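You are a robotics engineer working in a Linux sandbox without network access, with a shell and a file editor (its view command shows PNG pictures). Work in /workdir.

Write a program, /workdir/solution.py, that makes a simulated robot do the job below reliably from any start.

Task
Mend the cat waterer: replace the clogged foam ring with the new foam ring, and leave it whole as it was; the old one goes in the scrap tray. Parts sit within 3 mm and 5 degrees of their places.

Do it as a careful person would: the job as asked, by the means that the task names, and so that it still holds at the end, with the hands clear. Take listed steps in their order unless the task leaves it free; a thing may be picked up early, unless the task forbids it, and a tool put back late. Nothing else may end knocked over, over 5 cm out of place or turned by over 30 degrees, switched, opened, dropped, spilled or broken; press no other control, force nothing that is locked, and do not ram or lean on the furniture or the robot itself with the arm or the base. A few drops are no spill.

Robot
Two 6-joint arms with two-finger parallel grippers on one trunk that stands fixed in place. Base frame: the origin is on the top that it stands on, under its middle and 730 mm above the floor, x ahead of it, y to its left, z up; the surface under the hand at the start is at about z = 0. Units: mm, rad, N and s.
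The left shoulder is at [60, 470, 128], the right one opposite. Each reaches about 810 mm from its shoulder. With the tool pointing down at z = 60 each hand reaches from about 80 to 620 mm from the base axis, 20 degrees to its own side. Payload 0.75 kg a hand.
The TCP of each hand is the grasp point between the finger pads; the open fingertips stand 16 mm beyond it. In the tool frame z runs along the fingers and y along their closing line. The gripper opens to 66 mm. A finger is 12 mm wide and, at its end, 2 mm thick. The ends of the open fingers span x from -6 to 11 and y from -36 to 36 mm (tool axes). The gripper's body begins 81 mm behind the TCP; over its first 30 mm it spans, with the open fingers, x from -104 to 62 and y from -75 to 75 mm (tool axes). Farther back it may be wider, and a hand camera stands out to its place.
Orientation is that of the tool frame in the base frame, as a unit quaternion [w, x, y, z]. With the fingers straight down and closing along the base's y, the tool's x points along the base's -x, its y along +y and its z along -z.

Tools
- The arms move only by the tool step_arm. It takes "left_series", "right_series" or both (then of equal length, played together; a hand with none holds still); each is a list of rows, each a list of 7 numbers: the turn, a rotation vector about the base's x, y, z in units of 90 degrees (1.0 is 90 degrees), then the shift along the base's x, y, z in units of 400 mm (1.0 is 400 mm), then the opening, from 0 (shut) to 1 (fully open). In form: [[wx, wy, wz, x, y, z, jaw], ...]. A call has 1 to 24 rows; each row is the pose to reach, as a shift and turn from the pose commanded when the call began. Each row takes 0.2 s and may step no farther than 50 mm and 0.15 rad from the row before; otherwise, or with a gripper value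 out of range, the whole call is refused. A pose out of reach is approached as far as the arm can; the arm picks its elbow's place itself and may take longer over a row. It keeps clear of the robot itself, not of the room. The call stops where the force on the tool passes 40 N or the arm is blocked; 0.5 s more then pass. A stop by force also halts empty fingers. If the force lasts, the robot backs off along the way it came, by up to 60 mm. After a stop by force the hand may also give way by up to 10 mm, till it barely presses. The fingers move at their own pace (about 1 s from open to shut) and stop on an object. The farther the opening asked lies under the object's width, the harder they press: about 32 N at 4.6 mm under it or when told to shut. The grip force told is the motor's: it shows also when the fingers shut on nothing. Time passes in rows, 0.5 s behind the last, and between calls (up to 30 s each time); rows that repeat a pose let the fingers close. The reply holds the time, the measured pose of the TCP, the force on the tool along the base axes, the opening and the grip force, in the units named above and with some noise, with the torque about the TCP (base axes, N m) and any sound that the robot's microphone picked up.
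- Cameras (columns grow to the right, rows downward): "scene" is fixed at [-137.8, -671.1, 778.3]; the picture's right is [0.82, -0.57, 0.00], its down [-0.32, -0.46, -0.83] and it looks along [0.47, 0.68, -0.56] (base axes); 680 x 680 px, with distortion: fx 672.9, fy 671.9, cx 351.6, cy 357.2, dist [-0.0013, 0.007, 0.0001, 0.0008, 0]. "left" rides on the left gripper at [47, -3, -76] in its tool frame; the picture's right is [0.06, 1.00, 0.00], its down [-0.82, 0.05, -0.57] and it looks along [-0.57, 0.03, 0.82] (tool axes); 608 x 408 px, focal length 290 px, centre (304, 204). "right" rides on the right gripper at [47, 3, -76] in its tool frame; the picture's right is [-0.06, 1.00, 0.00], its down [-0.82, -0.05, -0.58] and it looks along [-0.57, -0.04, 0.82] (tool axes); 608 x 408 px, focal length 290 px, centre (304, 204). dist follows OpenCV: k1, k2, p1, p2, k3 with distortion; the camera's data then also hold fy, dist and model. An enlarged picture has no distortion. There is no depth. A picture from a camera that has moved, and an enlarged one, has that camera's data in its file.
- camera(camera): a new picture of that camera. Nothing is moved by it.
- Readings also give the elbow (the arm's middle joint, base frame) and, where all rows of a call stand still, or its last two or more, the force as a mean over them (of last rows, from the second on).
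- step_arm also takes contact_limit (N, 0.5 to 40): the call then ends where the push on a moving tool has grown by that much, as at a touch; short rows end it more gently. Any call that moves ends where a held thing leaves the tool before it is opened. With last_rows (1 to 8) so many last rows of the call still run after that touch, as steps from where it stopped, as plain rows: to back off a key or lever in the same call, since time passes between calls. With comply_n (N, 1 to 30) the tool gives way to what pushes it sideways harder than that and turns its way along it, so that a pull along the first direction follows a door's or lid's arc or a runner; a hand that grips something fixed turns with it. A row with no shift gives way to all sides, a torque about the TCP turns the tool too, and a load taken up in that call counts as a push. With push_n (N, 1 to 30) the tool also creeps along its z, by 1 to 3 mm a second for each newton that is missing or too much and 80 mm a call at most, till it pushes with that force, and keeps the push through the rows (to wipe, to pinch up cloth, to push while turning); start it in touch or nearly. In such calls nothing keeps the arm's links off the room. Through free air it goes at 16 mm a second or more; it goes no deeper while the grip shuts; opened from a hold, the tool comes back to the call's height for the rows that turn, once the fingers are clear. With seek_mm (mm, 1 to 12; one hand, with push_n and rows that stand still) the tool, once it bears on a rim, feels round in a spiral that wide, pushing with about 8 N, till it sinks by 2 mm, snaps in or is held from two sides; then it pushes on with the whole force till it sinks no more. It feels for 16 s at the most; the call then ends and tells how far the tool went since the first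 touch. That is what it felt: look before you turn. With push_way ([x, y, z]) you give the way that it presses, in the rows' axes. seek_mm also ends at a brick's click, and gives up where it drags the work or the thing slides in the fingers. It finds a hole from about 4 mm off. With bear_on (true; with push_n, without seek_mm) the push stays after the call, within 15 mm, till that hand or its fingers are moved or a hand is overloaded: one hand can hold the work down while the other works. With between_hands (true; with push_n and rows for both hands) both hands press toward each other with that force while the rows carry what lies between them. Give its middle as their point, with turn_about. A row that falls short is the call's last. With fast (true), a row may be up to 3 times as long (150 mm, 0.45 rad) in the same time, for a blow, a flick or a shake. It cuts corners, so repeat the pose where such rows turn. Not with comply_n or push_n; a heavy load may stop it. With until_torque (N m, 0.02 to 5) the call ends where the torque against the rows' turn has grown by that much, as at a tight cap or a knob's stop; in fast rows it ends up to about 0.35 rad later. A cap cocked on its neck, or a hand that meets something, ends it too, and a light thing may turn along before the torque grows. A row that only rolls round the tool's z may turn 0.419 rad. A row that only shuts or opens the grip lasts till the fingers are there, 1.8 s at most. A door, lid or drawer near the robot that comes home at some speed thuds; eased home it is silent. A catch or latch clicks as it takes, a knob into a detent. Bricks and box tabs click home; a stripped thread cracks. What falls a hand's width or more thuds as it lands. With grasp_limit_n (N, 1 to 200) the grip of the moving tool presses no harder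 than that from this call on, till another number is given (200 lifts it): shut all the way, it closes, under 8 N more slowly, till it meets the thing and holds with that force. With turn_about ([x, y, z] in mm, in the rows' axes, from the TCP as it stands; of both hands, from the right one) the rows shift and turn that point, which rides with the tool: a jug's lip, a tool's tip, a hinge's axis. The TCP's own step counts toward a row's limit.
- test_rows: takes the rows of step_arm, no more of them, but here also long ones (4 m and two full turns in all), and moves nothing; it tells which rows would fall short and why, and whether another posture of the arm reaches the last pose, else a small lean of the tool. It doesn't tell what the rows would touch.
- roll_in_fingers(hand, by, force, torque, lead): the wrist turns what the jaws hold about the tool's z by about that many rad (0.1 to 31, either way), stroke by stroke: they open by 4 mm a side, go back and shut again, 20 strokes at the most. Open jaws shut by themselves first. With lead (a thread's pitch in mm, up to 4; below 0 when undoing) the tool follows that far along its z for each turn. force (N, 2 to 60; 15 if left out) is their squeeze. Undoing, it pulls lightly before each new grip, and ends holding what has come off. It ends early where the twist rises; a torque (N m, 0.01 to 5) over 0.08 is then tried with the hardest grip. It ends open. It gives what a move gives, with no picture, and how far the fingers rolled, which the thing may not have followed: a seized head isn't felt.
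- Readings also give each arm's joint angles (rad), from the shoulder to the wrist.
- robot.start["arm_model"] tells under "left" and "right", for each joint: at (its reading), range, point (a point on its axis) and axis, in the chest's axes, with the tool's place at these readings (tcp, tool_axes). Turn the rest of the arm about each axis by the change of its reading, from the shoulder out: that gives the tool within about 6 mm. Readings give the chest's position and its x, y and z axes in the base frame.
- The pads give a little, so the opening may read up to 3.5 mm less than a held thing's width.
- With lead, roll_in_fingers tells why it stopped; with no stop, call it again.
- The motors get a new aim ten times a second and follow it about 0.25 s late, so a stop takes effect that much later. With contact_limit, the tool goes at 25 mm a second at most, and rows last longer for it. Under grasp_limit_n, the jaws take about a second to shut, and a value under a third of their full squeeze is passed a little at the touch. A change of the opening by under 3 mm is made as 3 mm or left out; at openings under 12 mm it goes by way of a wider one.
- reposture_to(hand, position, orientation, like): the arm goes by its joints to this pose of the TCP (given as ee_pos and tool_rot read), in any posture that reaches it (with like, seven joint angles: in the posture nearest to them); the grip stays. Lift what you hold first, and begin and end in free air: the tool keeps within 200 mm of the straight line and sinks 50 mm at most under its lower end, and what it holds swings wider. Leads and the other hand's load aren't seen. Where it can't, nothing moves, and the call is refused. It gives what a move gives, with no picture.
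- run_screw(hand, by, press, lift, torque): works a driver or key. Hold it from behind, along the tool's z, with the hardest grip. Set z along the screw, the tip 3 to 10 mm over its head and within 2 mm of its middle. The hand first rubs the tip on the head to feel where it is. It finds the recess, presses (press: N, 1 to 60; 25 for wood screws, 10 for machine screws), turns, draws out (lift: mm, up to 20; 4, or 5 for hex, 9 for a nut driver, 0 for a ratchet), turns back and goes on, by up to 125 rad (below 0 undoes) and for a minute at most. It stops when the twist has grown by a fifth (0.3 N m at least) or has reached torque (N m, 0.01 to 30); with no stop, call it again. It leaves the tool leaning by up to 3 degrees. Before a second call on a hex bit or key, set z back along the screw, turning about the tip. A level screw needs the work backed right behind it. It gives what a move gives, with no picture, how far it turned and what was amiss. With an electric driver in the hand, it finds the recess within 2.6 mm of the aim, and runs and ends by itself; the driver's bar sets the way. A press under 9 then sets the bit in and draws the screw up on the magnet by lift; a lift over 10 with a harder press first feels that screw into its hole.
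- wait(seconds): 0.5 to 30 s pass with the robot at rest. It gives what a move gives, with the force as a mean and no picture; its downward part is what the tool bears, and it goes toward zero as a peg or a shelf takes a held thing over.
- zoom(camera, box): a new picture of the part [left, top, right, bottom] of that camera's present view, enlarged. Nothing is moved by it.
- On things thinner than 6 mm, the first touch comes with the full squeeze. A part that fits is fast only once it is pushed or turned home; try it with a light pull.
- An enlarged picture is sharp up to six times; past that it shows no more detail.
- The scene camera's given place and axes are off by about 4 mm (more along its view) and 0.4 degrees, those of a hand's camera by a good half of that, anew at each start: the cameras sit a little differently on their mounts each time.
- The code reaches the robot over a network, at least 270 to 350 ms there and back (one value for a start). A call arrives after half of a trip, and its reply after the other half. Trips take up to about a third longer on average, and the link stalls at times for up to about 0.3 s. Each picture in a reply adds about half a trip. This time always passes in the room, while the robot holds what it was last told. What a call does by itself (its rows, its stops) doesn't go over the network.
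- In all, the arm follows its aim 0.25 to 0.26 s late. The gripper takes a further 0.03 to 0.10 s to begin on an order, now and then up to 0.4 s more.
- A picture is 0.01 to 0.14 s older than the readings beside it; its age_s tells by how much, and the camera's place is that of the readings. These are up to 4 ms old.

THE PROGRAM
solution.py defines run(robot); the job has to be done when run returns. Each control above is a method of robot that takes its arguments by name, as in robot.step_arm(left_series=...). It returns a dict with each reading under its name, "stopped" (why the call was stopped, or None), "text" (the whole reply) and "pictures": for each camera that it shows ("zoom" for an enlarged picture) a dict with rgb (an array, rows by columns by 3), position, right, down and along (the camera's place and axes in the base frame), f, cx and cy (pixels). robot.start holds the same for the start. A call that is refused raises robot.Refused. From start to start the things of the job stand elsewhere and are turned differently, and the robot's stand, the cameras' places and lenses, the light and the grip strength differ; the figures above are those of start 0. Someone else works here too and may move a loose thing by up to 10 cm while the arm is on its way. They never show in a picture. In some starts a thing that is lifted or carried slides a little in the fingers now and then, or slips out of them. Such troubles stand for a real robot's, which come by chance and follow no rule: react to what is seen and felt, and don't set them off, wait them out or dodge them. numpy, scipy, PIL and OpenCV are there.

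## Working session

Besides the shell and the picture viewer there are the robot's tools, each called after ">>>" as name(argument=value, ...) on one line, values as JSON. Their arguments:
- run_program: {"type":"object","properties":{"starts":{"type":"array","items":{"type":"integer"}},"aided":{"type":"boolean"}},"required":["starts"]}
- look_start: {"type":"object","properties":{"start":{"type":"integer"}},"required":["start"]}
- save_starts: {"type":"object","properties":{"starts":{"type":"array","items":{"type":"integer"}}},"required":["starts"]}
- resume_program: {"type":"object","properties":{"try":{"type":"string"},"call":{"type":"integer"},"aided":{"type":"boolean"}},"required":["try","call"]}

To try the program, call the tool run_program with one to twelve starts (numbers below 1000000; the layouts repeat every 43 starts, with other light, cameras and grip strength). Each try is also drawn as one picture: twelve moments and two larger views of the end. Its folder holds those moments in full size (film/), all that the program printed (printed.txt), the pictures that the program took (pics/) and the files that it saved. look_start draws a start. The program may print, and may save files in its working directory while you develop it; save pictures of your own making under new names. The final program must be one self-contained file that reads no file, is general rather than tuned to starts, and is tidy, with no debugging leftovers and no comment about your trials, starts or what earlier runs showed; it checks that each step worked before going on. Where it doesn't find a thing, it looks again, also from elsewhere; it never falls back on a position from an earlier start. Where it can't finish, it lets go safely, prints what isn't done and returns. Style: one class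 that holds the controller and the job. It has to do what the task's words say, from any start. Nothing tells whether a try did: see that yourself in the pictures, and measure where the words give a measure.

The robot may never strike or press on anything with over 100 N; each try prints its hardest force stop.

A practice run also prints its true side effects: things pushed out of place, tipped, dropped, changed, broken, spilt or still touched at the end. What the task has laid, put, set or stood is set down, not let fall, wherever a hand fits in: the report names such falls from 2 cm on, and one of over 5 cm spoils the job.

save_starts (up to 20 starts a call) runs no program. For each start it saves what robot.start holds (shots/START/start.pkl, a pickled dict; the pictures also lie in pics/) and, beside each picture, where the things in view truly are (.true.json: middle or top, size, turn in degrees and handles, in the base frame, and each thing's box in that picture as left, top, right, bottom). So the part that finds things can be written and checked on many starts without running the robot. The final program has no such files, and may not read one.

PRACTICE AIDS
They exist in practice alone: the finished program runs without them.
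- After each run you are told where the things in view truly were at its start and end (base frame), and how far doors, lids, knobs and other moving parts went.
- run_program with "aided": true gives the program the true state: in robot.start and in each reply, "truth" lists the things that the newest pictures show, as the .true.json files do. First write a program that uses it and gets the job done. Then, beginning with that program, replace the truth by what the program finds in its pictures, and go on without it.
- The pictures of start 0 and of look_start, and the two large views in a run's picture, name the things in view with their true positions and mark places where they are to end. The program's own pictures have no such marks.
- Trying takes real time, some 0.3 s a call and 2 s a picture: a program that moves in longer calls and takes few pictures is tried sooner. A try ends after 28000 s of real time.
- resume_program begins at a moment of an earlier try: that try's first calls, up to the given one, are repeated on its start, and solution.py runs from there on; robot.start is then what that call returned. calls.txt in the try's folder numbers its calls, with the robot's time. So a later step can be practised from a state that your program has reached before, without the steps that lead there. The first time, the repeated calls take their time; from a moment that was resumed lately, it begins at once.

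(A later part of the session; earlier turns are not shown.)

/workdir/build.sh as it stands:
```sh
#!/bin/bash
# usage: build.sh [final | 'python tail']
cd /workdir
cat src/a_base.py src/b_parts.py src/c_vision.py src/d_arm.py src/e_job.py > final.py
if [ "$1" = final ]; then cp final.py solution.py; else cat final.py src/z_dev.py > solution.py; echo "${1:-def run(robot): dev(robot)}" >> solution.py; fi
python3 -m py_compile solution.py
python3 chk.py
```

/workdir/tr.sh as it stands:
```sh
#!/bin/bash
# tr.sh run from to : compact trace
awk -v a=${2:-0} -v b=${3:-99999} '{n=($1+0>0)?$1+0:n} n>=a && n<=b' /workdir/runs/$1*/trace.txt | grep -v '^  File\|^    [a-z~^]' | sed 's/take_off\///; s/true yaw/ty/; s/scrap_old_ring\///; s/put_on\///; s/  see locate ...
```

>>> resume_program(try="046_start6", call=265, aided=true)

```text
start 6: the program ran to its end; ended at 748 s after 24 calls; force stops 0; side effects: none; picture: runs/050_start6/film.png
truly, at the start (base frame, mm): new foam ring middle [287.0, -36.0, 25.0], turned 100.0 degrees; filter tray middle [360.0, 200.0, 77.0], turned -90.0 degrees; carbon filter middle [360.0, 200.0, 77.0], turned -90.0 degrees; steel top middle [360.0, 200.0, 91.0], turned -90.0 degrees; riser tube middle [360.0, 200.0, 90.0], turned -90.0 degrees; flower spout middle [360.0, 200.0, 131.0], turned -90.0 degrees; scrap top [310.0, 470.0, 13.0], turned -90.0 degrees; red shorts middle [304.0, -379.0, 34.0], its own corners (two of the hem, then the upper outer ends) [[258.0, -369.0, 1.0], [267.0, -498.0, 1.0], [371.0, -497.0, 5.0], [397.0, -349.0, 2.0]], the middle of its top edge [324.0, -455.0, 1.0], 18% lying open; waterer basin middle [360.0, 200.0, 44.0], turned -90.0 degrees; scrap tray middle [310.0, 470.0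, 22.0], turned -90.0 degrees; grey project board middle [360.0, 200.0, 5.0], turned -90.0 degrees
truly, at the end (base frame, mm): filter tray middle [360.0, 200.0, 77.0], turned -90.0 degrees; carbon filter middle [249.0, 327.0, 23.0], turned -89.0 degrees; steel top middle [459.0, 374.0, 27.0], turned -91.0 degrees; riser tube middle [360.0, 200.0, 90.0], turned -91.0 degrees; flower spout middle [117.0, 120.0, 14.0], turned -90.0 degrees; clogged foam ring middle [310.0, 470.0, 29.0], turned -81.0 degrees; scrap top [310.0, 470.0, 13.0], turned -90.0 degrees; waterer basin middle [360.0, 200.0, 44.0], turned -90.0 degrees; grey project board middle [360.0, 200.0, 5.0], turned -90.0 degrees; scrap tray middle [310.0, 470.0, 22.0], turned -90.0 degrees; cat waterer leaflet middle [657.0, 200.0, 133.0], turned -90.0 degrees
The waterer is mended.
calls 289 time 747.0
```

```bash
cd /workdir && ./tr.sh 049_start3 55 137 | grep -v "waterer\|withdraw\|q 0.[0-3]" | cut -c1-165 | head -70
```

```text
55 locate_fallen flower spout [(array([355.2, 94.6, 102.4]), 50)] ([351.0, 88.0, 103.0], 54)
56 L take/find/sight_fallen/travel [342. 93.5 171.9] F [-0.03, -0.5, 1.23] gap 65.9 0.1 
57 see flower spout [265.5 126.3 23. ] [15.1 42.6 3.4] q 0.49 err [5.3 6.2 -5. ] ty -97.0 tilt 54
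57 see flower spout [265.5 126.3 23. ] [15.1 42.6 3.2] q 0.49 err [5.3 6.2 -5.1] ty -97.0 tilt 54
!! The flower spout has fallen over.
58 L take/stand_up/grasp/travel [363.8 91.9 149.3] F [0.51, -0.52, 1.19] gap 65.9 0.0 
59 see flower spout [265.4 125.1 23. ] [14.7 42.7 3.9] q 0.46 err [5.3 5.8 -5. ] ty -97.0 tilt 54
59 see flower spout [265.4 125.1 22.9] [14.7 42.7 3.9] q 0.46 err [5.3 5.8 -5. ] ty -97.0 tilt 54
60 L take/stand_up/grasp/settle [363.4 90.5 133.2] F [0.49, -0.3, 1.54] gap 65.9 0.1 
61 L take/stand_up/grasp/lower [362.5 92.6 114.4] F [-1.8, 2.4, -1.1] gap 65.9 0.0 row 8: touch
62 L take/stand_up/grasp/lower [361.8 92.9 113.6] F [-1.2, 1.6, -1.1] gap 65.5 0.0 row 3: touch
!! The fingers met something on their way round the flower spout.
67 L take/find/travel [322.1 90.1 195.5] F [3.0, -3.78, 1.6] gap 65.9 0.0 
68 see flower spout [265.2 128.6 22.8] [15.4 42.5 2.5] q 0.42 err [5.8 5.8 -5.3] ty -97.0 tilt 54
68 see flower spout [265. 128.7 23.1] [15.4 42.6 2.3] q 0.42 err [5.8 5.8 -5.4] ty -97.0 tilt 54
!! The flower spout has fallen over.
69 L take/stand_up/grasp/travel [361.3 97.9 147.2] F [0.55, -0.56, 1.29] gap 65.9 0.0 
70 see flower spout [264.3 127.2 23.3] [15. 42.7 3.8] q 0.43 err [5.2 5.3 -4.9] ty -97.0 tilt 54
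70 see flower spout [264.3 127.1 23.3] [14.9 42.7 4.1] q 0.43 err [5.2 5.3 -4.8] ty -97.0 tilt 54
71 L take/stand_up/grasp/settle [362.2 92.4 132.6] F [0.35, -0.24, 1.28] gap 65.9 0.1 
72 L take/stand_up/grasp/lower [363.8 89.7 106.4] F [0.4, -0.3, -0.1] gap 65.9 0.0 row 10: touch
73 L take/stand_up/grasp/lower [363.6 89.9 106.2] F [1.2, -2.7, 6.2] gap 65.5 0.1 row 3: touch
!! The fingers met something on their way round the flower spout.
78 L take/find/travel [322.2 91.7 195.1] F [2.77, -4.4, 0.87] gap 65.9 0.0 
79 see flower spout [264.7 128.7 23.5] [15.4 42.6 2.2] q 0.40 err [5.4 5.9 -4.8] ty -97.0 tilt 54
79 see flower spout [264.7 128.7 23.5] [15.4 42.6 2.2] q 0.40 err [5.4 5.9 -4.8] ty -97.0 tilt 54
80 L take/find/travel [296.5 92.4 276.7] F [-2.15, 3.63, -2.26] gap 65.9 0.0 
81 see flower spout [263. 128.9 26.4] [15.6 43.1 3.3] q 0.40 err [4.8 5.7 -3.4] ty -97.0 tilt 54
81 see flower spout [263. 128.9 26.4] [15.6 43.1 3.3] q 0.40 err [4.8 5.7 -3.4] ty -97.0 tilt 54
82 L take/find/travel [293.3 173.7 256.3] F [2.04, -3.27, 1.88] gap 65.9 0.1 
83 see flower spout [263.7 122.7 18.4] [15.9 44.8 26.5] q 0.42 err [9.1 -1.2 -16.5] ty -97.0 tilt 54
83 see flower spout [264.3 123.3 16.4] [17. 44.9 27.4] q 0.44 err [9.9 -2.9 -20. ] ty -97.0 tilt 54
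!! The flower spout has fallen over.
84 L take/stand_up/grasp/travel [366.3 90.2 128.6] F [1.25, -1.52, 1.12] gap 65.9 0.1 
85 see flower spout [264.5 127.6 23. ] [15. 42.5 4.1] q 0.44 err [5.1 5.7 -4.7] ty -97.0 tilt 54
85 see flower spout [264.5 127.7 23.1] [15. 42.5 4.1] q 0.44 err [5. 5.7 -4.6] ty -97.0 tilt 54
86 L take/stand_up/grasp/travel [362.2 92.3 150.7] F [0.88, -0.89, -1.45] gap 65.9 0.0 
87 see flower spout [264.4 127.5 23. ] [15. 42.6 4.1] q 0.46 err [5. 5.6 -4.8] ty -97.0 tilt 54
87 see flower spout [264.3 127.5 23. ] [15. 42.6 4. ] q 0.46 err [5. 5.6 -4.8] ty -97.0 tilt 54
88 L take/stand_up/grasp/settle [362.8 91.4 134.7] F [2.47, -3.94, 0.88] gap 65.9 0.0 
89 L take/stand_up/grasp/settle [360.6 94.5 128.8] F [3.23, -4.52, 0.81] gap 65.9 0.1 
90 L take/stand_up/grasp/settle [363.7 92.2 135. ] F [0.01, 0.15, -1.42] gap 65.9 0.0 
91 L take/stand_up/grasp/settle [361.6 91.9 133.5] F [2.84, -3.71, 0.29] gap 65.9 0.0 
92 L take/stand_up/grasp/lower [362.1 93.2 114.4] F [-0.2, -0.7, -1.7] gap 65.5 0.1 row 10: touch
93 L take/stand_up/grasp/lower [362.3 92.7 112. ] F [1.1, -3.4, 4.7] gap 65.5 0.1 row 4: touch
94 L take/stand_up/grasp/lower [362.6 91.4 109. ] F [-0.4, -1.8, 5.6] gap 65.5 0.1 row 3: touch
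95 L take/stand_up/grasp/lower [362.7 90.8 107.7] F [2.33, -4.2, 11.17] gap 65.5 0.0 
!! The fingers met something on their way round the flower spout.
100 L take/find/travel [323.8 93.6 195.5] F [2.6, -3.68, 1.2] gap 65.9 0.0 
102 L take/find/travel [294.6 94. 273.6] F [-2.15, 3.5, -2.01] gap 65.9 0.1 
103 see flower spout [379.1 276. 31.2] [17.1 44.3 -10.5] q 0.54 err [125.4 154.5 -3.6] ty -94.0 tilt 54
104 L take/find/travel [291.4 173.4 259.1] F [2.25, -3.54, 1.89] gap 65.9 0.1 
105 see flower spout [290.6 122.5 -3.3] [17.6 31.3 9.9] q 0.43 err [9.3 -0.1 -11.3] ty -94.0 tilt 54
105 see flower spout [272. 139.8 25.9] [22.9 38.3 24.3] q 0.40 err [5.5 6. -0.5] ty -94.0 tilt 54
!! The flower spout has fallen over.
106 L take/stand_up/grasp/travel [363.4 83.5 137.3] F [0.72, -0.74, 1.04] gap 65.9 0.1 
107 see flower spout [271.4 140.2 23. ] [23.4 38.5 12.3] q 0.45 err [5.4 5.4 -4.7] ty -94.0 tilt 54
108 L take/stand_up/grasp/travel [358.6 85.8 152.4] F [2.02, -3.01, -0.35] gap 65.9 0.1 
109 see flower spout [271.5 140.3 22.7] [23.6 38.4 13.7] q 0.45 err [5.4 5.1 -5. ] ty -94.0 tilt 54
109 see flower spout [271.6 140.3 22.6] [23.6 38.4 13.9] q 0.45 err [5.4 5.1 -5.1] ty -94.0 tilt 54
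110 L take/stand_up/grasp/settle [361. 85.7 133.9] F [0.23, -0.44, 1.26] gap 65.9 0.0 
111 L take/stand_up/grasp/lower [358.7 87.4 100.4] F [0.41, -0.43, 1.42] gap 65.9 0.1 
112 L take/stand_up/grasp/settle [360.1 85.7 101.5] F [-2.49, 3.69, -0.59] gap 65.9 0.0 
113 L take/stand_up/grasp/set_jaw [360.4 85.4 101.2] F [-1.07, 1.1, 1.96] gap 48.8 33.4 
114 L take/stand_up/grasp/rise [361.7 84.2 166.6] F [0.08, -0.08, -1.77] gap 48.8 32.9 
115 L take/stand_up/set_down/travel [283.7 24. 63.5] F [0.24, -0.8, 1.09] gap 48.8 33.0 
117 L take/stand_up/set_down [280.9 20.2 41.1] F [-0.31, 3.08, 0.88] gap 48.8 32.6 
118 L take/stand_up/set_down/lower [282.2 17.7 28.6] F [0.3, -0.8, 2.1] gap 48.8 33.2 row 7: touch
119 L take/stand_up/set_down/release/set_jaw [281.9 18.4 28.2] F [-0.16, 0.53, 0.24] gap 65.9 0.1 
120 L take/stand_up/set_down/release/rise [280.9 17.7 80.6] F [0.32, -0.1, -1.9] gap 65.9 0.0 
```

```bash
cd /workdir && rm -rf src_051 && cp -r src src_051 && ./build.sh && df -h . | tail -1
```

```text
/dev/vda        252G  6.2G   75G   8% /
```

>>> run_program(starts=[65,66,67,68,69,70,71,72,73,74,75,76])

```text
start 65: the program ran to its end; ended at 640 s after 279 calls; force stops 0; side effects: none; picture: runs/051_start65/film.png
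truly, at the start (base frame, mm): new foam ring middle [234.0, -15.0, 25.0], turned -80.0 degrees; filter tray middle [360.0, 150.0, 77.0], turned -90.0 degrees; carbon filter middle [360.0, 150.0, 77.0], turned -90.0 degrees; steel top middle [360.0, 150.0, 91.0], turned -90.0 degrees; riser tube middle [360.0, 150.0, 90.0], turned -90.0 degrees; flower spout middle [360.0, 150.0, 131.0], turned -90.0 degrees; scrap top [310.0, 420.0, 13.0], turned -90.0 degrees; scrap tray middle [310.0, 420.0, 22.0], turned -90.0 degrees; red shorts middle [304.0, -429.0, 34.0], its own corners (two of the hem, then the upper outer ends) [[258.0, -419.0, 1.0], [267.0, -548.0, 1.0], [371.0, -547.0, 5.0], [397.0, -399.0, 2.0]], the middle of its top edge [324.0, -505.0, 1.0], 18% lying open; waterer basin middle [360.0, 150.0, 44.0], turned -90.0 degrees; address label middle [240.0, 660.0, 77.0], turned -90.0 degrees; grey project board middle [360.0, 150.0, 5.0], turned -90.0 degrees; label feeder middle [266.0, 660.0, 40.0], turned -90.0 degrees; toy fish middle [97.0, 615.0, 13.0], turned -5.0 degrees
truly, at the end (base frame, mm): filter tray middle [360.0, 150.0, 77.0], turned -90.0 degrees; carbon filter middle [361.0, 150.0, 77.0], turned -90.0 degrees; steel top middle [362.0, 149.0, 91.0], turned -90.0 degrees; riser tube middle [360.0, 150.0, 90.0], turned -92.0 degrees; flower spout middle [360.0, 150.0, 131.0], turned -90.0 degrees; clogged foam ring middle [310.0, 419.0, 29.0], turned -91.0 degrees; scrap top [310.0, 420.0, 13.0], turned -90.0 degrees; scrap tray middle [310.0, 420.0, 22.0], turned -90.0 degrees; red shorts middle [304.0, -429.0, 34.0], its own corners (two of the hem, then the upper outer ends) [[258.0, -419.0, 1.0], [267.0, -548.0, 1.0], [371.0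, -547.0, 5.0], [397.0, -399.0, 2.0]], the middle of its top edge [324.0, -505.0, 1.0], 18% lying open; waterer basin middle [360.0, 150.0, 44.0], turned -90.0 degrees; address label middle [240.0, 660.0, 77.0], turned -90.0 degrees; grey project board middle [360.0, 150.0, 5.0], turned -90.0 degrees; label feeder middle [266.0, 660.0, 40.0], turned -90.0 degrees; toy fish middle [97.0, 615.0, 13.0], turned -5.0 degrees
truly, parts that move: small brown carton right top flap turns from 90 (shut) to 0 (open) degrees: -0 at the start, -0 to -0 on the way, -0 at the end; small brown carton back top flap turns from 90 (shut) to 0 (open) degrees: 0 at the start, 0 to 0 on the way, 0 at the end
The waterer is mended.
calls 279 time 639.8

start 66: the program ran to its end; ended at 717 s after 310 calls; force stops 0; side effects: none; picture: runs/051_start66/film.png
truly, at the start (base frame, mm): new foam ring middle [313.0, -131.0, 25.0], turned 81.0 degrees; filter tray middle [360.0, 150.0, 77.0], turned -90.0 degrees; carbon filter middle [360.0, 150.0, 77.0], turned -90.0 degrees; steel top middle [360.0, 150.0, 91.0], turned -90.0 degrees; riser tube middle [360.0, 150.0, 90.0], turned -90.0 degrees; flower spout middle [360.0, 150.0, 131.0], turned -90.0 degrees; scrap top [310.0, 420.0, 13.0], turned -90.0 degrees; red shorts middle [304.0, -429.0, 34.0], its own corners (two of the hem, then the upper outer ends) [[258.0, -419.0, 1.0], [267.0, -548.0, 1.0], [371.0, -547.0, 5.0], [397.0, -399.0, 2.0]], the middle of its top edge [324.0, -505.0, 1.0], 18% lying open; scrap tray middle [310.0, 420.0, 22.0], turned -90.0 degrees; waterer basin middle [360.0, 150.0, 44.0], turned -90.0 degrees; grey project board middle [360.0, 150.0, 5.0], turned -90.0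 degrees
truly, at the end (base frame, mm): filter tray middle [360.0, 150.0, 77.0], turned -90.0 degrees; carbon filter middle [360.0, 150.0, 77.0], turned -90.0 degrees; steel top middle [362.0, 150.0, 91.0], turned -90.0 degrees; flower spout middle [360.0, 150.0, 131.0], turned -90.0 degrees; clogged foam ring middle [311.0, 418.0, 29.0], turned -95.0 degrees; scrap top [310.0, 420.0, 13.0], turned -90.0 degrees; red shorts middle [304.0, -429.0, 34.0], its own corners (two of the hem, then the upper outer ends) [[258.0, -419.0, 1.0], [267.0, -548.0, 1.0], [371.0, -547.0, 5.0], [397.0, -399.0, 2.0]], the middle of its top edge [324.0, -505.0, 1.0], 18% lying open; scrap tray middle [310.0, 420.0, 22.0], turned -90.0 degrees; waterer basin middle [360.0, 150.0, 44.0], turned -90.0 degrees; grey project board middle [360.0, 150.0, 5.0], turned -90.0 degrees
The new foam ring slipped from the fingers.
The waterer is mended.
calls 310 time 717.0

start 67: the program ran to its end; ended at 672 s after 297 calls; force stops 0; side effects: none; picture: runs/051_start67/film.png
truly, at the start (base frame, mm): new foam ring middle [236.0, -81.0, 25.0], turned 73.0 degrees; filter tray middle [360.0, 150.0, 77.0], turned -90.0 degrees; steel top middle [360.0, 150.0, 91.0], turned -90.0 degrees; flower spout middle [360.0, 150.0, 131.0], turned -90.0 degrees; scrap top [310.0, 420.0, 13.0], turned -90.0 degrees; scrap tray middle [310.0, 420.0, 22.0], turned -90.0 degrees; red shorts middle [304.0, -429.0, 34.0], its own corners (two of the hem, then the upper outer ends) [[258.0, -419.0, 1.0], [267.0, -548.0, 1.0], [371.0, -547.0, 5.0], [397.0, -399.0, 2.0]], the middle of its top edge [324.0, -505.0, 1.0], 18% lying open; address label middle [240.0, 660.0,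 77.0], turned -90.0 degrees; label feeder middle [266.0, 660.0, 40.0], turned -90.0 degrees; waterer basin middle [360.0, 150.0, 44.0], turned -90.0 degrees; grey project board middle [360.0, 150.0, 5.0], turned -90.0 degrees; toy fish middle [97.0, 615.0, 13.0], turned -5.0 degrees; cat waterer leaflet middle [657.0, 150.0, 133.0], turned -90.0 degrees
truly, at the end (base frame, mm): filter tray middle [360.0, 150.0, 77.0], turned -90.0 degrees; carbon filter middle [360.0, 149.0, 77.0], turned -90.0 degrees; steel top middle [360.0, 149.0, 91.0], turned -90.0 degrees; flower spout middle [360.0, 150.0, 131.0], turned -90.0 degrees; clogged foam ring middle [312.0, 416.0, 29.0], turned -91.0 degrees; scrap top [310.0, 420.0, 13.0], turned -90.0 degrees; scrap tray middle [310.0, 420.0, 22.0], turned -90.0 degrees; red shorts middle [304.0, -429.0, 34.0], its own corners (two of the hem, then the upper outer ends) [[258.0, -419.0, 1.0], [267.0, -548.0, 1.0], [371.0, -547.0, 5.0], [397.0, -399.0, 2.0]], the middle of its top edge [324.0, -505.0, 1.0], 18% lying open; address label middle [240.0, 660.0, 77.0], turned -90.0 degrees; label feeder middle [266.0, 660.0, 40.0], turned -90.0 degrees; waterer basin middle [360.0, 150.0, 44.0], turned -91.0 degrees; grey project board middle [360.0, 150.0, 5.0], turned -90.0 degrees; toy fish middle [97.0, 615.0, 13.0], turned -5.0 degrees; cat waterer leaflet middle [657.0, 150.0, 133.0], turned -90.0 degrees
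The waterer is mended.
calls 297 time 671.7

start 68: the program ran to its end; ended at 804 s after 362 calls; force stops 0; side effects: none; picture: runs/051_start68/film.png
truly, at the start (base frame, mm): new foam ring middle [232.0, -44.0, 25.0], turned -64.0 degrees; filter tray middle [360.0, 150.0, 77.0], turned -90.0 degrees; carbon filter middle [360.0, 150.0, 77.0], turned -90.0 degrees; steel top middle [360.0, 150.0, 91.0], turned -90.0 degrees; riser tube middle [360.0, 150.0, 90.0], turned -90.0 degrees; flower spout middle [360.0, 150.0, 131.0], turned -90.0 degrees; scrap top [310.0, 420.0, 13.0], turned -90.0 degrees; scrap tray middle [310.0, 420.0, 22.0], turned -90.0 degrees; red shorts middle [304.0, -429.0, 34.0], its own corners (two of the hem, then the upper outer ends) [[258.0, -419.0, 1.0], [267.0, -548.0, 1.0], [371.0, -547.0, 5.0], [397.0, -399.0, 2.0]], the middle of its top edge [324.0, -505.0, 1.0], 18% lying open; waterer basin middle [360.0, 150.0, 44.0], turned -90.0 degrees; grey project board middle [360.0, 150.0, 5.0], turned -90.0 degrees; address label middle [240.0, 660.0, 77.0], turned -90.0 degrees; label feeder middle [266.0, 660.0, 40.0], turned -90.0 degrees; cat waterer leaflet middle [657.0, 150.0, 133.0], turned -90.0 degrees
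truly, at the end (base frame, mm): filter tray middle [360.0, 150.0, 77.0], turned -89.0 degrees; carbon filter middle [361.0, 150.0, 77.0], turned -90.0 degrees; steel top middle [360.0, 149.0, 91.0], turned -90.0 degrees; flower spout middle [360.0, 150.0, 131.0], turned -90.0 degrees; clogged foam ring middle [311.0, 418.0, 29.0], turned -86.0 degrees; scrap top [310.0, 420.0, 13.0], turned -90.0 degrees; scrap tray middle [310.0, 420.0, 22.0], turned -90.0 degrees; red shorts middle [304.0, -429.0, 34.0], its own corners (two of the hem, then the upper outer ends) [[258.0, -419.0, 1.0], [267.0, -548.0, 1.0], [371.0, -547.0, 5.0], [397.0, -399.0, 2.0]], the middle of its top edge [324.0, -505.0, 1.0], 18% lying open; waterer basin middle [360.0, 150.0, 44.0], turned -90.0 degrees; grey project board middle [360.0, 150.0, 5.0], turned -90.0 degrees; address label middle [240.0, 660.0, 77.0], turned -90.0 degrees; label feeder middle [266.0, 660.0, 40.0], turned -90.0 degrees; cat waterer leaflet middle [657.0, 150.0, 133.0], turned -90.0 degrees
truly, parts that move: small brown carton right top flap turns from 90 (shut) to 0 (open) degrees: -0 at the start, -0 to -0 on the way, -0 at the end; small brown carton back top flap turns from 90 (shut) to 0 (open) degrees: 0 at the start, 0 to 0 on the way, 0 at the end; small brown carton right wall turns from 90 (shut) to 0 (open) degrees: 2 at the start, 2 to 2 on the way, 2 at the end
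The riser tube slipped from the fingers.
The clogged foam ring slipped from the fingers.
The waterer is mended.
calls 362 time 803.7

start 69: the program ran to its end; ended at 664 s after 300 calls; force stops 0; side effects: none; picture: runs/051_start69/film.png
truly, at the start (base frame, mm): new foam ring middle [285.0, -63.0, 25.0], turned -143.0 degrees; filter tray middle [360.0, 150.0, 77.0], turned -90.0 degrees; carbon filter middle [360.0, 150.0, 77.0], turned -90.0 degrees; steel top middle [360.0, 150.0, 91.0], turned -90.0 degrees; flower spout middle [360.0, 150.0, 131.0], turned -90.0 degrees; scrap top [310.0, 420.0, 13.0], turned -90.0 degrees; scrap tray middle [310.0, 420.0, 22.0], turned -90.0 degrees; red shorts middle [304.0, -429.0, 34.0], its own corners (two of the hem, then the upper outer ends) [[258.0, -419.0, 1.0], [267.0, -548.0, 1.0], [371.0, -547.0, 5.0], [397.0, -399.0, 2.0]], the middle of its top edge [324.0, -505.0, 1.0], 18% lying open; address label middle [240.0, 660.0, 77.0], turned -90.0 degrees; label feeder middle [266.0, 660.0, 40.0], turned -90.0 degrees; toy fish middle [97.0, 615.0, 13.0], turned -5.0 degrees; waterer basin middle [360.0, 150.0, 44.0], turned -90.0 degrees; grey project board middle [360.0, 150.0, 5.0], turned -90.0 degrees; treat box middle [98.0, 705.0, 18.0], turned -87.0 degrees
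truly, at the end (base frame, mm): filter tray middle [361.0, 149.0, 77.0], turned -90.0 degrees; carbon filter middle [361.0, 150.0, 77.0], turned -90.0 degrees; steel top middle [360.0, 150.0, 91.0], turned -90.0 degrees; flower spout middle [360.0, 150.0, 131.0], turned -90.0 degrees; clogged foam ring middle [311.0, 417.0, 29.0], turned -91.0 degrees; scrap top [310.0, 420.0, 13.0], turned -90.0 degrees; scrap tray middle [310.0, 420.0, 22.0], turned -90.0 degrees; red shorts middle [304.0, -429.0, 34.0], its own corners (two of the hem, then the upper outer ends) [[258.0, -419.0, 1.0], [267.0, -548.0, 1.0], [371.0, -547.0, 5.0], [397.0, -399.0, 2.0]], the middle of its top edge [324.0, -505.0, 1.0], 18% lying open; address label middle [240.0, 660.0, 77.0], turned -90.0 degrees; label feeder middle [266.0, 660.0, 40.0], turned -90.0 degrees; toy fish middle [97.0, 615.0, 13.0], turned -5.0 degrees; waterer basin middle [360.0, 150.0, 44.0], turned -90.0 degrees; grey project board middle [360.0, 150.0, 5.0], turned -90.0 degrees; treat box middle [98.0, 705.0, 18.0], turned -87.0 degrees
The waterer is mended.
calls 300 time 663.5

start 70: the program ran to its end; ended at 747 s after 334 calls; force stops 0; side effects: none; picture: runs/051_start70/film.png
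truly, at the start (base frame, mm): new foam ring middle [263.0, -99.0, 25.0], turned 158.0 degrees; filter tray middle [360.0, 150.0, 77.0], turned -90.0 degrees; carbon filter middle [360.0, 150.0, 77.0], turned -90.0 degrees; steel top middle [360.0, 150.0, 91.0], turned -90.0 degrees; riser tube middle [360.0, 150.0, 90.0], turned -90.0 degrees; flower spout middle [360.0, 150.0, 131.0], turned -90.0 degrees; scrap top [310.0, 420.0, 13.0], turned -90.0 degrees; red shorts middle [304.0, -429.0, 34.0], its own corners (two of the hem, then the upper outer ends) [[258.0, -419.0, 1.0], [267.0, -548.0, 1.0], [371.0, -547.0, 5.0], [397.0, -399.0, 2.0]], the middle of its top edge [324.0, -505.0, 1.0], 18% lying open; scrap tray middle [310.0, 420.0, 22.0], turned -90.0 degrees; waterer basin middle [360.0, 150.0, 44.0], turned -90.0 degrees; grey project board middle [360.0, 150.0, 5.0], turned -90.0 degrees; address label middle [240.0, 660.0, 77.0], turned -90.0 degrees
truly, at the end (base frame, mm): filter tray middle [360.0, 150.0, 77.0], turned -91.0 degrees; carbon filter middle [360.0, 150.0, 77.0], turned -91.0 degrees; steel top middle [361.0, 151.0, 91.0], turned -90.0 degrees; flower spout middle [360.0, 150.0, 131.0], turned -90.0 degrees; clogged foam ring middle [311.0, 421.0, 29.0], turned -104.0 degrees; scrap top [310.0, 420.0, 13.0], turned -90.0 degrees; red shorts middle [304.0, -429.0, 34.0], its own corners (two of the hem, then the upper outer ends) [[258.0, -419.0, 1.0], [267.0, -548.0, 1.0], [371.0, -547.0, 5.0], [397.0, -399.0, 2.0]], the middle of its top edge [324.0, -505.0, 1.0], 18% lying open; scrap tray middle [310.0, 420.0, 22.0], turned -90.0 degrees; waterer basin middle [360.0, 150.0, 44.0], turned -91.0 degrees; grey project board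 middle [360.0, 150.0, 5.0], turned -90.0 degrees; address label middle [240.0, 660.0, 77.0], turned -90.0 degrees
The clogged foam ring slipped from the fingers.
The clogged foam ring slipped from the fingers.
The waterer is mended.
calls 334 time 746.6

start 71: the program ran to its end; ended at 646 s after 289 calls; force stops 0; side effects: none; picture: runs/051_start71/film.png
truly, at the start (base frame, mm): new foam ring middle [231.0, -35.0, 25.0], turned 90.0 degrees; filter tray middle [360.0, 150.0, 77.0], turned -90.0 degrees; steel top middle [360.0, 150.0, 91.0], turned -90.0 degrees; flower spout middle [360.0, 150.0, 131.0], turned -90.0 degrees; scrap top [310.0, 420.0, 13.0], turned -90.0 degrees; scrap tray middle [310.0, 420.0, 22.0], turned -90.0 degrees; red shorts middle [304.0, -429.0, 34.0], its own corners (two of the hem, then the upper outer ends) [[258.0, -419.0, 1.0], [267.0, -548.0, 1.0], [371.0, -547.0, 5.0], [397.0, -399.0, 2.0]], the middle of its top edge [324.0, -505.0, 1.0], 18% lying open; address label middle [240.0, 660.0, 77.0], turned -90.0 degrees; label feeder middle [266.0, 660.0, 40.0], turned -90.0 degrees; waterer basin middle [360.0, 150.0, 44.0], turned -90.0 degrees; grey project board middle [360.0, 150.0, 5.0], turned -90.0 degrees; toy fish middle [97.0, 615.0, 13.0], turned -5.0 degrees; cat waterer leaflet middle [657.0, 150.0, 133.0], turned -90.0 degrees
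truly, at the end (base frame, mm): filter tray middle [360.0, 151.0, 77.0], turned -91.0 degrees; carbon filter middle [361.0, 151.0, 77.0], turned -90.0 degrees; steel top middle [362.0, 151.0, 91.0], turned -90.0 degrees; flower spout middle [360.0, 151.0, 131.0], turned -90.0 degrees; clogged foam ring middle [310.0, 420.0, 29.0], turned -98.0 degrees; scrap top [310.0, 420.0, 13.0], turned -90.0 degrees; scrap tray middle [310.0, 420.0, 22.0], turned -90.0 degrees; red shorts middle [304.0, -429.0, 34.0], its own corners (two of the hem, then the upper outer ends) [[258.0, -419.0, 1.0], [267.0, -548.0, 1.0], [371.0, -547.0, 5.0], [397.0, -399.0, 2.0]], the middle of its top edge [324.0, -505.0, 1.0], 18% lying open; address label middle [240.0, 660.0, 77.0], turned -90.0 degrees; label feeder middle [266.0, 660.0, 40.0], turned -90.0 degrees; waterer basin middle [360.0, 151.0, 44.0], turned -90.0 degrees; grey project board middle [360.0, 150.0, 5.0], turned -90.0 degrees; cat waterer leaflet middle [657.0, 150.0, 133.0], turned -90.0 degrees; toy fish middle [97.0, 615.0, 13.0], turned -5.0 degrees
truly, parts that move: small brown carton back wall turns from 90 (shut) to 0 (open) degrees: 178 at the start, 178 to 178 on the way, 178 at the end
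The waterer is mended.
calls 289 time 645.4

start 72: the program ran to its end; ended at 733 s after 320 calls; force stops 0; side effects: none; picture: runs/051_start72/film.png
truly, at the start (base frame, mm): new foam ring middle [260.0, 6.0, 25.0], turned -158.0 degrees; filter tray middle [360.0, 150.0, 77.0], turned -90.0 degrees; carbon filter middle [360.0, 150.0, 77.0], turned -90.0 degrees; steel top middle [360.0, 150.0, 91.0], turned -90.0 degrees; riser tube middle [360.0, 150.0, 90.0], turned -90.0 degrees; flower spout middle [360.0, 150.0, 131.0], turned -90.0 degrees; scrap top [310.0, 420.0, 13.0], turned -90.0 degrees; scrap tray middle [310.0, 420.0, 22.0], turned -90.0 degrees; red shorts middle [304.0, -429.0, 34.0], its own corners (two of the hem, then the upper outer ends) [[258.0, -419.0, 1.0], [267.0, -548.0, 1.0], [371.0, -547.0, 5.0], [397.0, -399.0, 2.0]], the middle of its top edge [324.0, -505.0, 1.0], 18% lying open; address label middle [240.0, 660.0, 77.0], turned -90.0 degrees; waterer basin middle [360.0, 150.0, 44.0], turned -90.0 degrees; label feeder middle [266.0, 660.0, 40.0], turned -90.0 degrees; grey project board middle [360.0, 150.0, 5.0], turned -90.0 degrees; toy fish middle [97.0, 615.0, 13.0], turned -5.0 degrees; treat box middle [98.0, 705.0, 18.0], turned -87.0 degrees; pate can middle [-5.0, 615.0, 17.0], turned -90.0 degrees
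truly, at the end (base frame, mm): filter tray middle [361.0, 149.0, 77.0], turned -90.0 degrees; carbon filter middle [362.0, 150.0, 77.0], turned -90.0 degrees; steel top middle [362.0, 149.0, 91.0], turned -90.0 degrees; flower spout middle [361.0, 150.0, 131.0], turned -90.0 degrees; clogged foam ring middle [310.0, 419.0, 29.0], turned -91.0 degrees; scrap top [310.0, 420.0, 13.0], turned -90.0 degrees; scrap tray middle [310.0, 420.0, 22.0], turned -90.0 degrees; red shorts middle [304.0, -429.0, 34.0], its own corners (two of the hem, then the upper outer ends) [[258.0, -419.0, 1.0], [267.0, -548.0, 1.0], [371.0, -547.0, 5.0], [397.0, -399.0, 2.0]], the middle of its top edge [324.0, -505.0, 1.0], 18% lying open; waterer basin middle [361.0, 150.0, 44.0], turned -90.0 degrees; label feeder middle [266.0, 660.0, 40.0], turned -90.0 degrees; grey project board middle [360.0, 150.0, 5.0], turned -90.0 degrees; toy fish middle [97.0, 615.0, 13.0], turned -5.0 degrees
The new foam ring is no longer where it was.
The waterer is mended.
calls 320 time 732.6

start 73: the program ran to its end; ended at 637 s after 286 calls; force stops 0; side effects: none; picture: runs/051_start73/film.png
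truly, at the start (base frame, mm): new foam ring middle [259.0, 10.0, 25.0], turned 28.0 degrees; filter tray middle [360.0, 150.0, 77.0], turned -90.0 degrees; carbon filter middle [360.0, 150.0, 77.0], turned -90.0 degrees; steel top middle [360.0, 150.0, 91.0], turned -90.0 degrees; riser tube middle [360.0, 150.0, 90.0], turned -90.0 degrees; flower spout middle [360.0, 150.0, 131.0], turned -90.0 degrees; scrap top [310.0, 420.0, 13.0], turned -90.0 degrees; scrap tray middle [310.0, 420.0, 22.0], turned -90.0 degrees; red shorts middle [304.0, -429.0, 34.0], its own corners (two of the hem, then the upper outer ends) [[258.0, -419.0, 1.0], [267.0, -548.0, 1.0], [371.0, -547.0, 5.0], [397.0, -399.0, 2.0]], the middle of its top edge [324.0, -505.0, 1.0], 18% lying open; address label middle [240.0, 660.0, 77.0], turned -90.0 degrees; label feeder middle [266.0, 660.0, 40.0], turned -90.0 degrees; waterer basin middle [360.0, 150.0, 44.0], turned -90.0 degrees; grey project board middle [360.0, 150.0, 5.0], turned -90.0 degrees; cat waterer leaflet middle [657.0, 150.0, 133.0], turned -90.0 degrees
truly, at the end (base frame, mm): filter tray middle [360.0, 150.0, 77.0], turned -89.0 degrees; carbon filter middle [359.0, 150.0, 77.0], turned -90.0 degrees; steel top middle [360.0, 150.0, 91.0], turned -90.0 degrees; riser tube middle [360.0, 150.0, 90.0], turned -93.0 degrees; flower spout middle [360.0, 150.0, 131.0], turned -89.0 degrees; clogged foam ring middle [309.0, 420.0, 29.0], turned -91.0 degrees; scrap top [310.0, 420.0, 13.0], turned -90.0 degrees; scrap tray middle [310.0, 420.0, 22.0], turned -90.0 degrees; red shorts middle [304.0, -429.0, 34.0], its own corners (two of the hem, then the upper outer ends) [[258.0, -419.0, 1.0], [267.0, -548.0, 1.0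], [371.0, -547.0, 5.0], [397.0, -399.0, 2.0]], the middle of its top edge [324.0, -505.0, 1.0], 18% lying open; address label middle [240.0, 660.0, 77.0], turned -90.0 degrees; label feeder middle [266.0, 660.0, 40.0], turned -90.0 degrees; waterer basin middle [360.0, 150.0, 44.0], turned -90.0 degrees; grey project board middle [360.0, 150.0, 5.0], turned -90.0 degrees; cat waterer leaflet middle [657.0, 150.0, 133.0], turned -90.0 degrees
The waterer is mended.
calls 286 time 637.2

start 74: the program ran to its end; ended at 654 s after 282 calls; force stops 0; side effects: none; picture: runs/051_start74/film.png
truly, at the start (base frame, mm): new foam ring middle [222.0, -93.0, 25.0], turned -105.0 degrees; filter tray middle [360.0, 150.0, 77.0], turned -90.0 degrees; carbon filter middle [360.0, 150.0, 77.0], turned -90.0 degrees; steel top middle [360.0, 150.0, 91.0], turned -90.0 degrees; riser tube middle [360.0, 150.0, 90.0], turned -90.0 degrees; flower spout middle [360.0, 150.0, 131.0], turned -90.0 degrees; scrap top [310.0, 420.0, 13.0], turned -90.0 degrees; scrap tray middle [310.0, 420.0, 22.0], turned -90.0 degrees; red shorts middle [304.0, -429.0, 34.0], its own corners (two of the hem, then the upper outer ends) [[258.0, -419.0, 1.0], [267.0, -548.0, 1.0], [371.0, -547.0, 5.0], [397.0, -399.0, 2.0]], the middle of its top edge [324.0, -505.0, 1.0], 18% lying open; waterer basin middle [360.0, 150.0, 44.0], turned -90.0 degrees; grey project board middle [360.0, 150.0, 5.0], turned -90.0 degrees; address label middle [240.0, 660.0, 77.0], turned -90.0 degrees; label feeder middle [266.0, 660.0, 40.0], turned -90.0 degrees; toy fish middle [97.0, 615.0, 13.0], turned -5.0 degrees; cat waterer leaflet middle [657.0, 150.0, 133.0], turned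 -90.0 degrees
truly, at the end (base frame, mm): filter tray middle [360.0, 150.0, 77.0], turned -91.0 degrees; carbon filter middle [359.0, 150.0, 77.0], turned -90.0 degrees; steel top middle [359.0, 150.0, 91.0], turned -90.0 degrees; flower spout middle [360.0, 150.0, 131.0], turned -90.0 degrees; clogged foam ring middle [308.0, 415.0, 29.0], turned -90.0 degrees; scrap top [310.0, 420.0, 13.0], turned -90.0 degrees; scrap tray middle [310.0, 420.0, 22.0], turned -90.0 degrees; red shorts middle [304.0, -429.0, 34.0], its own corners (two of the hem, then the upper outer ends) [[258.0, -419.0, 1.0], [267.0, -548.0, 1.0], [371.0, -547.0, 5.0], [397.0, -399.0, 2.0]], the middle of its top edge [324.0, -505.0, 1.0], 18% lying open; waterer basin middle [360.0, 150.0, 44.0], turned -90.0 degrees; grey project board middle [360.0, 150.0, 5.0], turned -90.0 degrees; address label middle [240.0, 660.0, 77.0], turned -90.0 degrees; label feeder middle [266.0, 660.0, 40.0], turned -90.0 degrees; toy fish middle [97.0, 615.0, 13.0], turned -5.0 degrees; cat waterer leaflet middle [657.0, 150.0, 133.0], turned -90.0 degrees
The waterer is mended.
calls 282 time 653.7

start 75: the program ran to its end; ended at 791 s after 296 calls; force stops 0; side effects: none; picture: runs/051_start75/film.png
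truly, at the start (base frame, mm): new foam ring middle [279.0, -27.0, 25.0], turned -173.0 degrees; filter tray middle [360.0, 150.0, 77.0], turned -90.0 degrees; carbon filter middle [360.0, 150.0, 77.0], turned -90.0 degrees; steel top middle [360.0, 150.0, 91.0], turned -90.0 degrees; riser tube middle [360.0, 150.0, 90.0], turned -90.0 degrees; flower spout middle [360.0, 150.0, 131.0], turned -90.0 degrees; scrap top [310.0, 420.0, 13.0], turned -90.0 degrees; scrap tray middle [310.0, 420.0, 22.0], turned -90.0 degrees; red shorts middle [304.0, -429.0, 34.0], its own corners (two of the hem, then the upper outer ends) [[258.0, -419.0, 1.0], [267.0, -548.0, 1.0], [371.0, -547.0, 5.0], [397.0, -399.0, 2.0]], the middle of its top edge [324.0, -505.0, 1.0], 18% lying open; waterer basin middle [360.0, 150.0, 44.0], turned -90.0 degrees; grey project board middle [360.0, 150.0, 5.0], turned -90.0 degrees; address label middle [240.0, 660.0, 77.0], turned -90.0 degrees; label feeder middle [266.0, 660.0, 40.0], turned -90.0 degrees
truly, at the end (base frame, mm): new foam ring middle [279.0, -27.0, 25.0], turned -173.0 degrees; filter tray middle [225.0, 272.0, 27.0], turned -90.0 degrees; carbon filter middle [98.0, 169.0, 14.0], turned -90.0 degrees; steel top middle [454.0, 316.0, 27.0], turned -90.0 degrees; cordless pump middle [360.0, 150.0, 38.0], turned -90.0 degrees; riser tube middle [399.0, 621.0, 44.0], turned -95.0 degrees; flower spout middle [131.0, 33.0, 14.0], turned -90.0 degrees; clogged foam ring middle [308.0, 419.0, 29.0], turned -92.0 degrees; scrap top [310.0, 420.0, 13.0], turned -90.0 degrees; red shorts middle [304.0, -429.0, 34.0], its own corners (two of the hem, then the upper outer ends) [[258.0, -419.0, 1.0], [267.0, -548.0, 1.0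], [371.0, -547.0, 5.0], [397.0, -399.0, 2.0]], the middle of its top edge [324.0, -505.0, 1.0], 18% lying open; scrap tray middle [310.0, 420.0, 22.0], turned -90.0 degrees; waterer basin middle [360.0, 150.0, 44.0], turned -90.0 degrees; grey project board middle [360.0, 150.0, 5.0], turned -90.0 degrees
truly, parts that move: small brown carton back wall turns from 90 (shut) to 0 (open) degrees: 178 at the start, 178 to 178 on the way, 178 at the end
The new foam ring does not stand within reach.
The new foam ring does not stand within reach.
The new foam ring does not stand within reach.
The new foam ring does not stand within reach.
The new foam ring does not stand within reach.
The new foam ring does not stand within reach.
Stopped, since a step failed again and again. Not done: put on the new foam ring; put on the riser tube; put on the filter tray; put on the carbon filter; put on the steel top; put on the flower spout; take the hands clear.
calls 296 time 790.9

start 76: the program ran to its end; ended at 703 s after 319 calls; force stops 0; side effects: none; picture: runs/051_start76/film.png
truly, at the start (base frame, mm): new foam ring middle [261.0, -115.0, 25.0], turned 109.0 degrees; filter tray middle [360.0, 150.0, 77.0], turned -90.0 degrees; steel top middle [360.0, 150.0, 91.0], turned -90.0 degrees; flower spout middle [360.0, 150.0, 131.0], turned -90.0 degrees; scrap top [310.0, 420.0, 13.0], turned -90.0 degrees; scrap tray middle [310.0, 420.0, 22.0], turned -90.0 degrees; red shorts middle [304.0, -429.0, 34.0], its own corners (two of the hem, then the upper outer ends) [[258.0, -419.0, 1.0], [267.0, -548.0, 1.0], [371.0, -547.0, 5.0], [397.0, -399.0, 2.0]], the middle of its top edge [324.0, -505.0, 1.0], 18% lying open; address label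 middle [240.0, 660.0, 77.0], turned -90.0 degrees; label feeder middle [266.0, 660.0, 40.0], turned -90.0 degrees; waterer basin middle [360.0, 150.0, 44.0], turned -90.0 degrees; grey project board middle [360.0, 150.0, 5.0], turned -90.0 degrees; toy fish middle [97.0, 615.0, 13.0], turned -5.0 degrees; cat waterer leaflet middle [657.0, 150.0, 133.0], turned -90.0 degrees
truly, at the end (base frame, mm): filter tray middle [360.0, 150.0, 77.0], turned -91.0 degrees; carbon filter middle [359.0, 150.0, 77.0], turned -91.0 degrees; steel top middle [359.0, 151.0, 91.0], turned -90.0 degrees; flower spout middle [361.0, 150.0, 131.0], turned -90.0 degrees; clogged foam ring middle [310.0, 417.0, 29.0], turned -90.0 degrees; scrap top [310.0, 420.0, 13.0], turned -90.0 degrees; scrap tray middle [310.0, 420.0, 22.0], turned -90.0 degrees; red shorts middle [304.0, -429.0, 34.0], its own corners (two of the hem, then the upper outer ends) [[258.0, -419.0, 1.0], [267.0, -548.0, 1.0], [371.0, -547.0, 5.0], [397.0, -399.0, 2.0]], the middle of its top edge [324.0, -505.0, 1.0], 18% lying open; address label middle [240.0, 660.0, 77.0], turned -90.0 degrees; label feeder middle [266.0, 660.0, 40.0], turned -90.0 degrees; waterer basin middle [361.0, 150.0, 44.0], turned -90.0 degrees; grey project board middle [360.0, 150.0, 5.0], turned -90.0 degrees; toy fish middle [97.0, 615.0, 13.0], turned -5.0 degrees; cat waterer leaflet middle [657.0, 150.0, 133.0], turned -90.0 degrees
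The new foam ring slipped from the fingers.
The waterer is mended.
calls 319 time 702.4
```

```bash
cd /workdir && ./tr.sh 051_start75 135 175 | cut -c1-260 | head -80
```

```text
135 L take/grasp/rise [367.5 156.2 136.1] F [-0.48, 0.32, -2.51] gap 55.8 2.7 
136 L stand_at/set_down/travel [310.9 421.8 77.4] F [0.83, -0.32, 1.49] gap 55.8 2.3 
137 see clogged foam ring [307.7 420.9 44.9] [-1.6 0.3 -0.6] q 0.83 
138 L stand_at/set_down [310.2 424.1 49.1] F [0.65, 0.06, 1.74] gap 55.8 3.4 
139 L stand_at/set_down/lower [310.1 423.9 33.5] F [0.8, -0.7, -1.0] gap 55.4 0.6 row 6: touch
140 L stand_at/set_down/release/set_jaw [309.5 424. 33.5] F [1.14, -0.48, -0.77] gap 66.0 0.1 
141 L stand_at/set_down/release/rise [309.6 424.5 91.2] F [-0.09, 0.27, -2.37] gap 66.0 0.0 
142 see clogged foam ring [306.8 424. 6.2] [0.3 -0.1 -0.1] q 0.73 
143 L find_scrap_tray/travel [250.9 422.9 282.1] F [0.27, 0.34, -1.82] gap 66.0 0.0 
145 L seat_pump/sits/find/travel [323.1 155. 124.2] F [0.73, -0.72, 1.51] gap 66.0 0.0 
146 see waterer [363.2 155.7 8.1] [0.1 -0. 0.2] q 0.63 
146 ref waterer [363.2 155.7 8. ] [0.1 -0.1 0.2] q 0.63 
146 see pump [362.5 155.6 9.1] [-0. 0.2 0. ] q 0.60 
147 L find/travel [321.8 158.2 131.9] F [-0.27, -0.3, -1.55] gap 66.0 0.1 
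148 see waterer [363. 155.6 7.9] [0. 0. 0.1] q 0.63 
148 ref waterer [363.1 155.6 7.8] [-0. -0. 0.1] q 0.63 
148 see pump [362.3 155.5 9. ] [0.1 0.1 -0. ] q 0.58 
148 see pump [362.4 156.2 8.7] [1.4 0.3 0. ] q 0.59 
149 L take/make_way_for/travel [285.9 303.1 312. ] F [-0.32, 0.07, -2.42] gap 66.0 0.1 
150 R take/find/travel [248.4 -23.7 115.6] F [-0.03, 0.23, 0.89] gap 66.0 0.0 
151 see new foam ring [282.2 -21.8 4.1] [-0.1 0.2 0.1] q 0.78 
152 R take/make_way_for/travel [313. -172.6 244.2] F [2.81, 2.32, 0.88] gap 66.0 0.1 
153 L take/find/travel [238.3 -18.8 120.6] F [2.3, -6.82, 0.78] gap 66.0 0.1 
154 see new foam ring [284.7 -23.5 2.1] [-0.2 0.4 0. ] q 0.80 
155 L take/make_way_for/travel [286.3 302. 316.6] F [1.06, -1.18, 0.19] gap 66.0 0.1 
156 R take/find/travel [246.6 -23.3 121.4] F [0.31, 0.04, 1.23] gap 66.0 0.0 
157 see new foam ring [282.3 -22.1 3.6] [-0.2 0.4 0.4] q 0.78 
158 R take/make_way_for/travel [312.8 -172.5 238.8] F [2.57, 2.48, 0.28] gap 66.0 0.1 
159 L take/find/travel [240.9 -19.5 116.8] F [2.37, -6.63, 0.73] gap 66.0 0.1 
160 see new foam ring [284.8 -23.6 2.1] [-0.1 0.4 0.3] q 0.81 
161 L take/make_way_for/travel [287. 301.8 319.6] F [2.38, -1.79, 2.0] gap 66.0 0.1 
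162 R take/find/travel [244.9 -26.5 123. ] F [0.54, 0.57, 1.45] gap 66.0 0.2 
163 see new foam ring [282.1 -21.8 3.8] [-0.3 0.3 0.7] q 0.80 
164 R take/make_way_for/travel [312. -171.5 243. ] F [2.21, 2.43, 0.65] gap 66.0 0.0 
165 L take/find/travel [240.2 -20. 121.7] F [1.89, -5.45, 1.21] gap 66.0 0.0 
166 see new foam ring [284.6 -23.4 2.3] [-0.2 0.4 0.3] q 0.80 
!! The new foam ring does not stand within reach.
167 L withdraw/set_jaw [240.2 -20. 121.7] F [1.76, -5.57, 1.27] gap 66.0 0.0 
168 L withdraw/rise [240.2 -19.4 183.5] F [-2.19, 7.34, -2.47] gap 66.0 0.1 
169 R withdraw/set_jaw [311.9 -171.6 243.1] F [2.58, 2.53, 0.75] gap 66.0 0.0 
170 R withdraw/rise [312.5 -172.1 243.3] F [2.42, 1.63, 1.3] gap 66.0 0.1 
171 L find/travel [320.7 157. 140. ] F [0.81, -0.67, 1.45] gap 66.0 0.2 
172 see waterer [363.1 155.5 8. ] [0. -0. 0.1] q 0.66 
172 ref waterer [363.2 155.5 8. ] [0. -0. 0.2] q 0.66 
172 see pump [362.4 155.5 9.1] [0.1 0.1 -0. ] q 0.62 
173 L take/make_way_for/travel [285.4 305.8 313.8] F [-0.22, 0.27, -2.13] gap 66.0 0.1 
174 R take/find/travel [243.5 -26.1 122.4] F [0.2, 0.02, 1.11] gap 66.0 0.1 
175 see new foam ring [282. -21.9 3.8] [-0.3 0.3 0.4] q 0.80 
```

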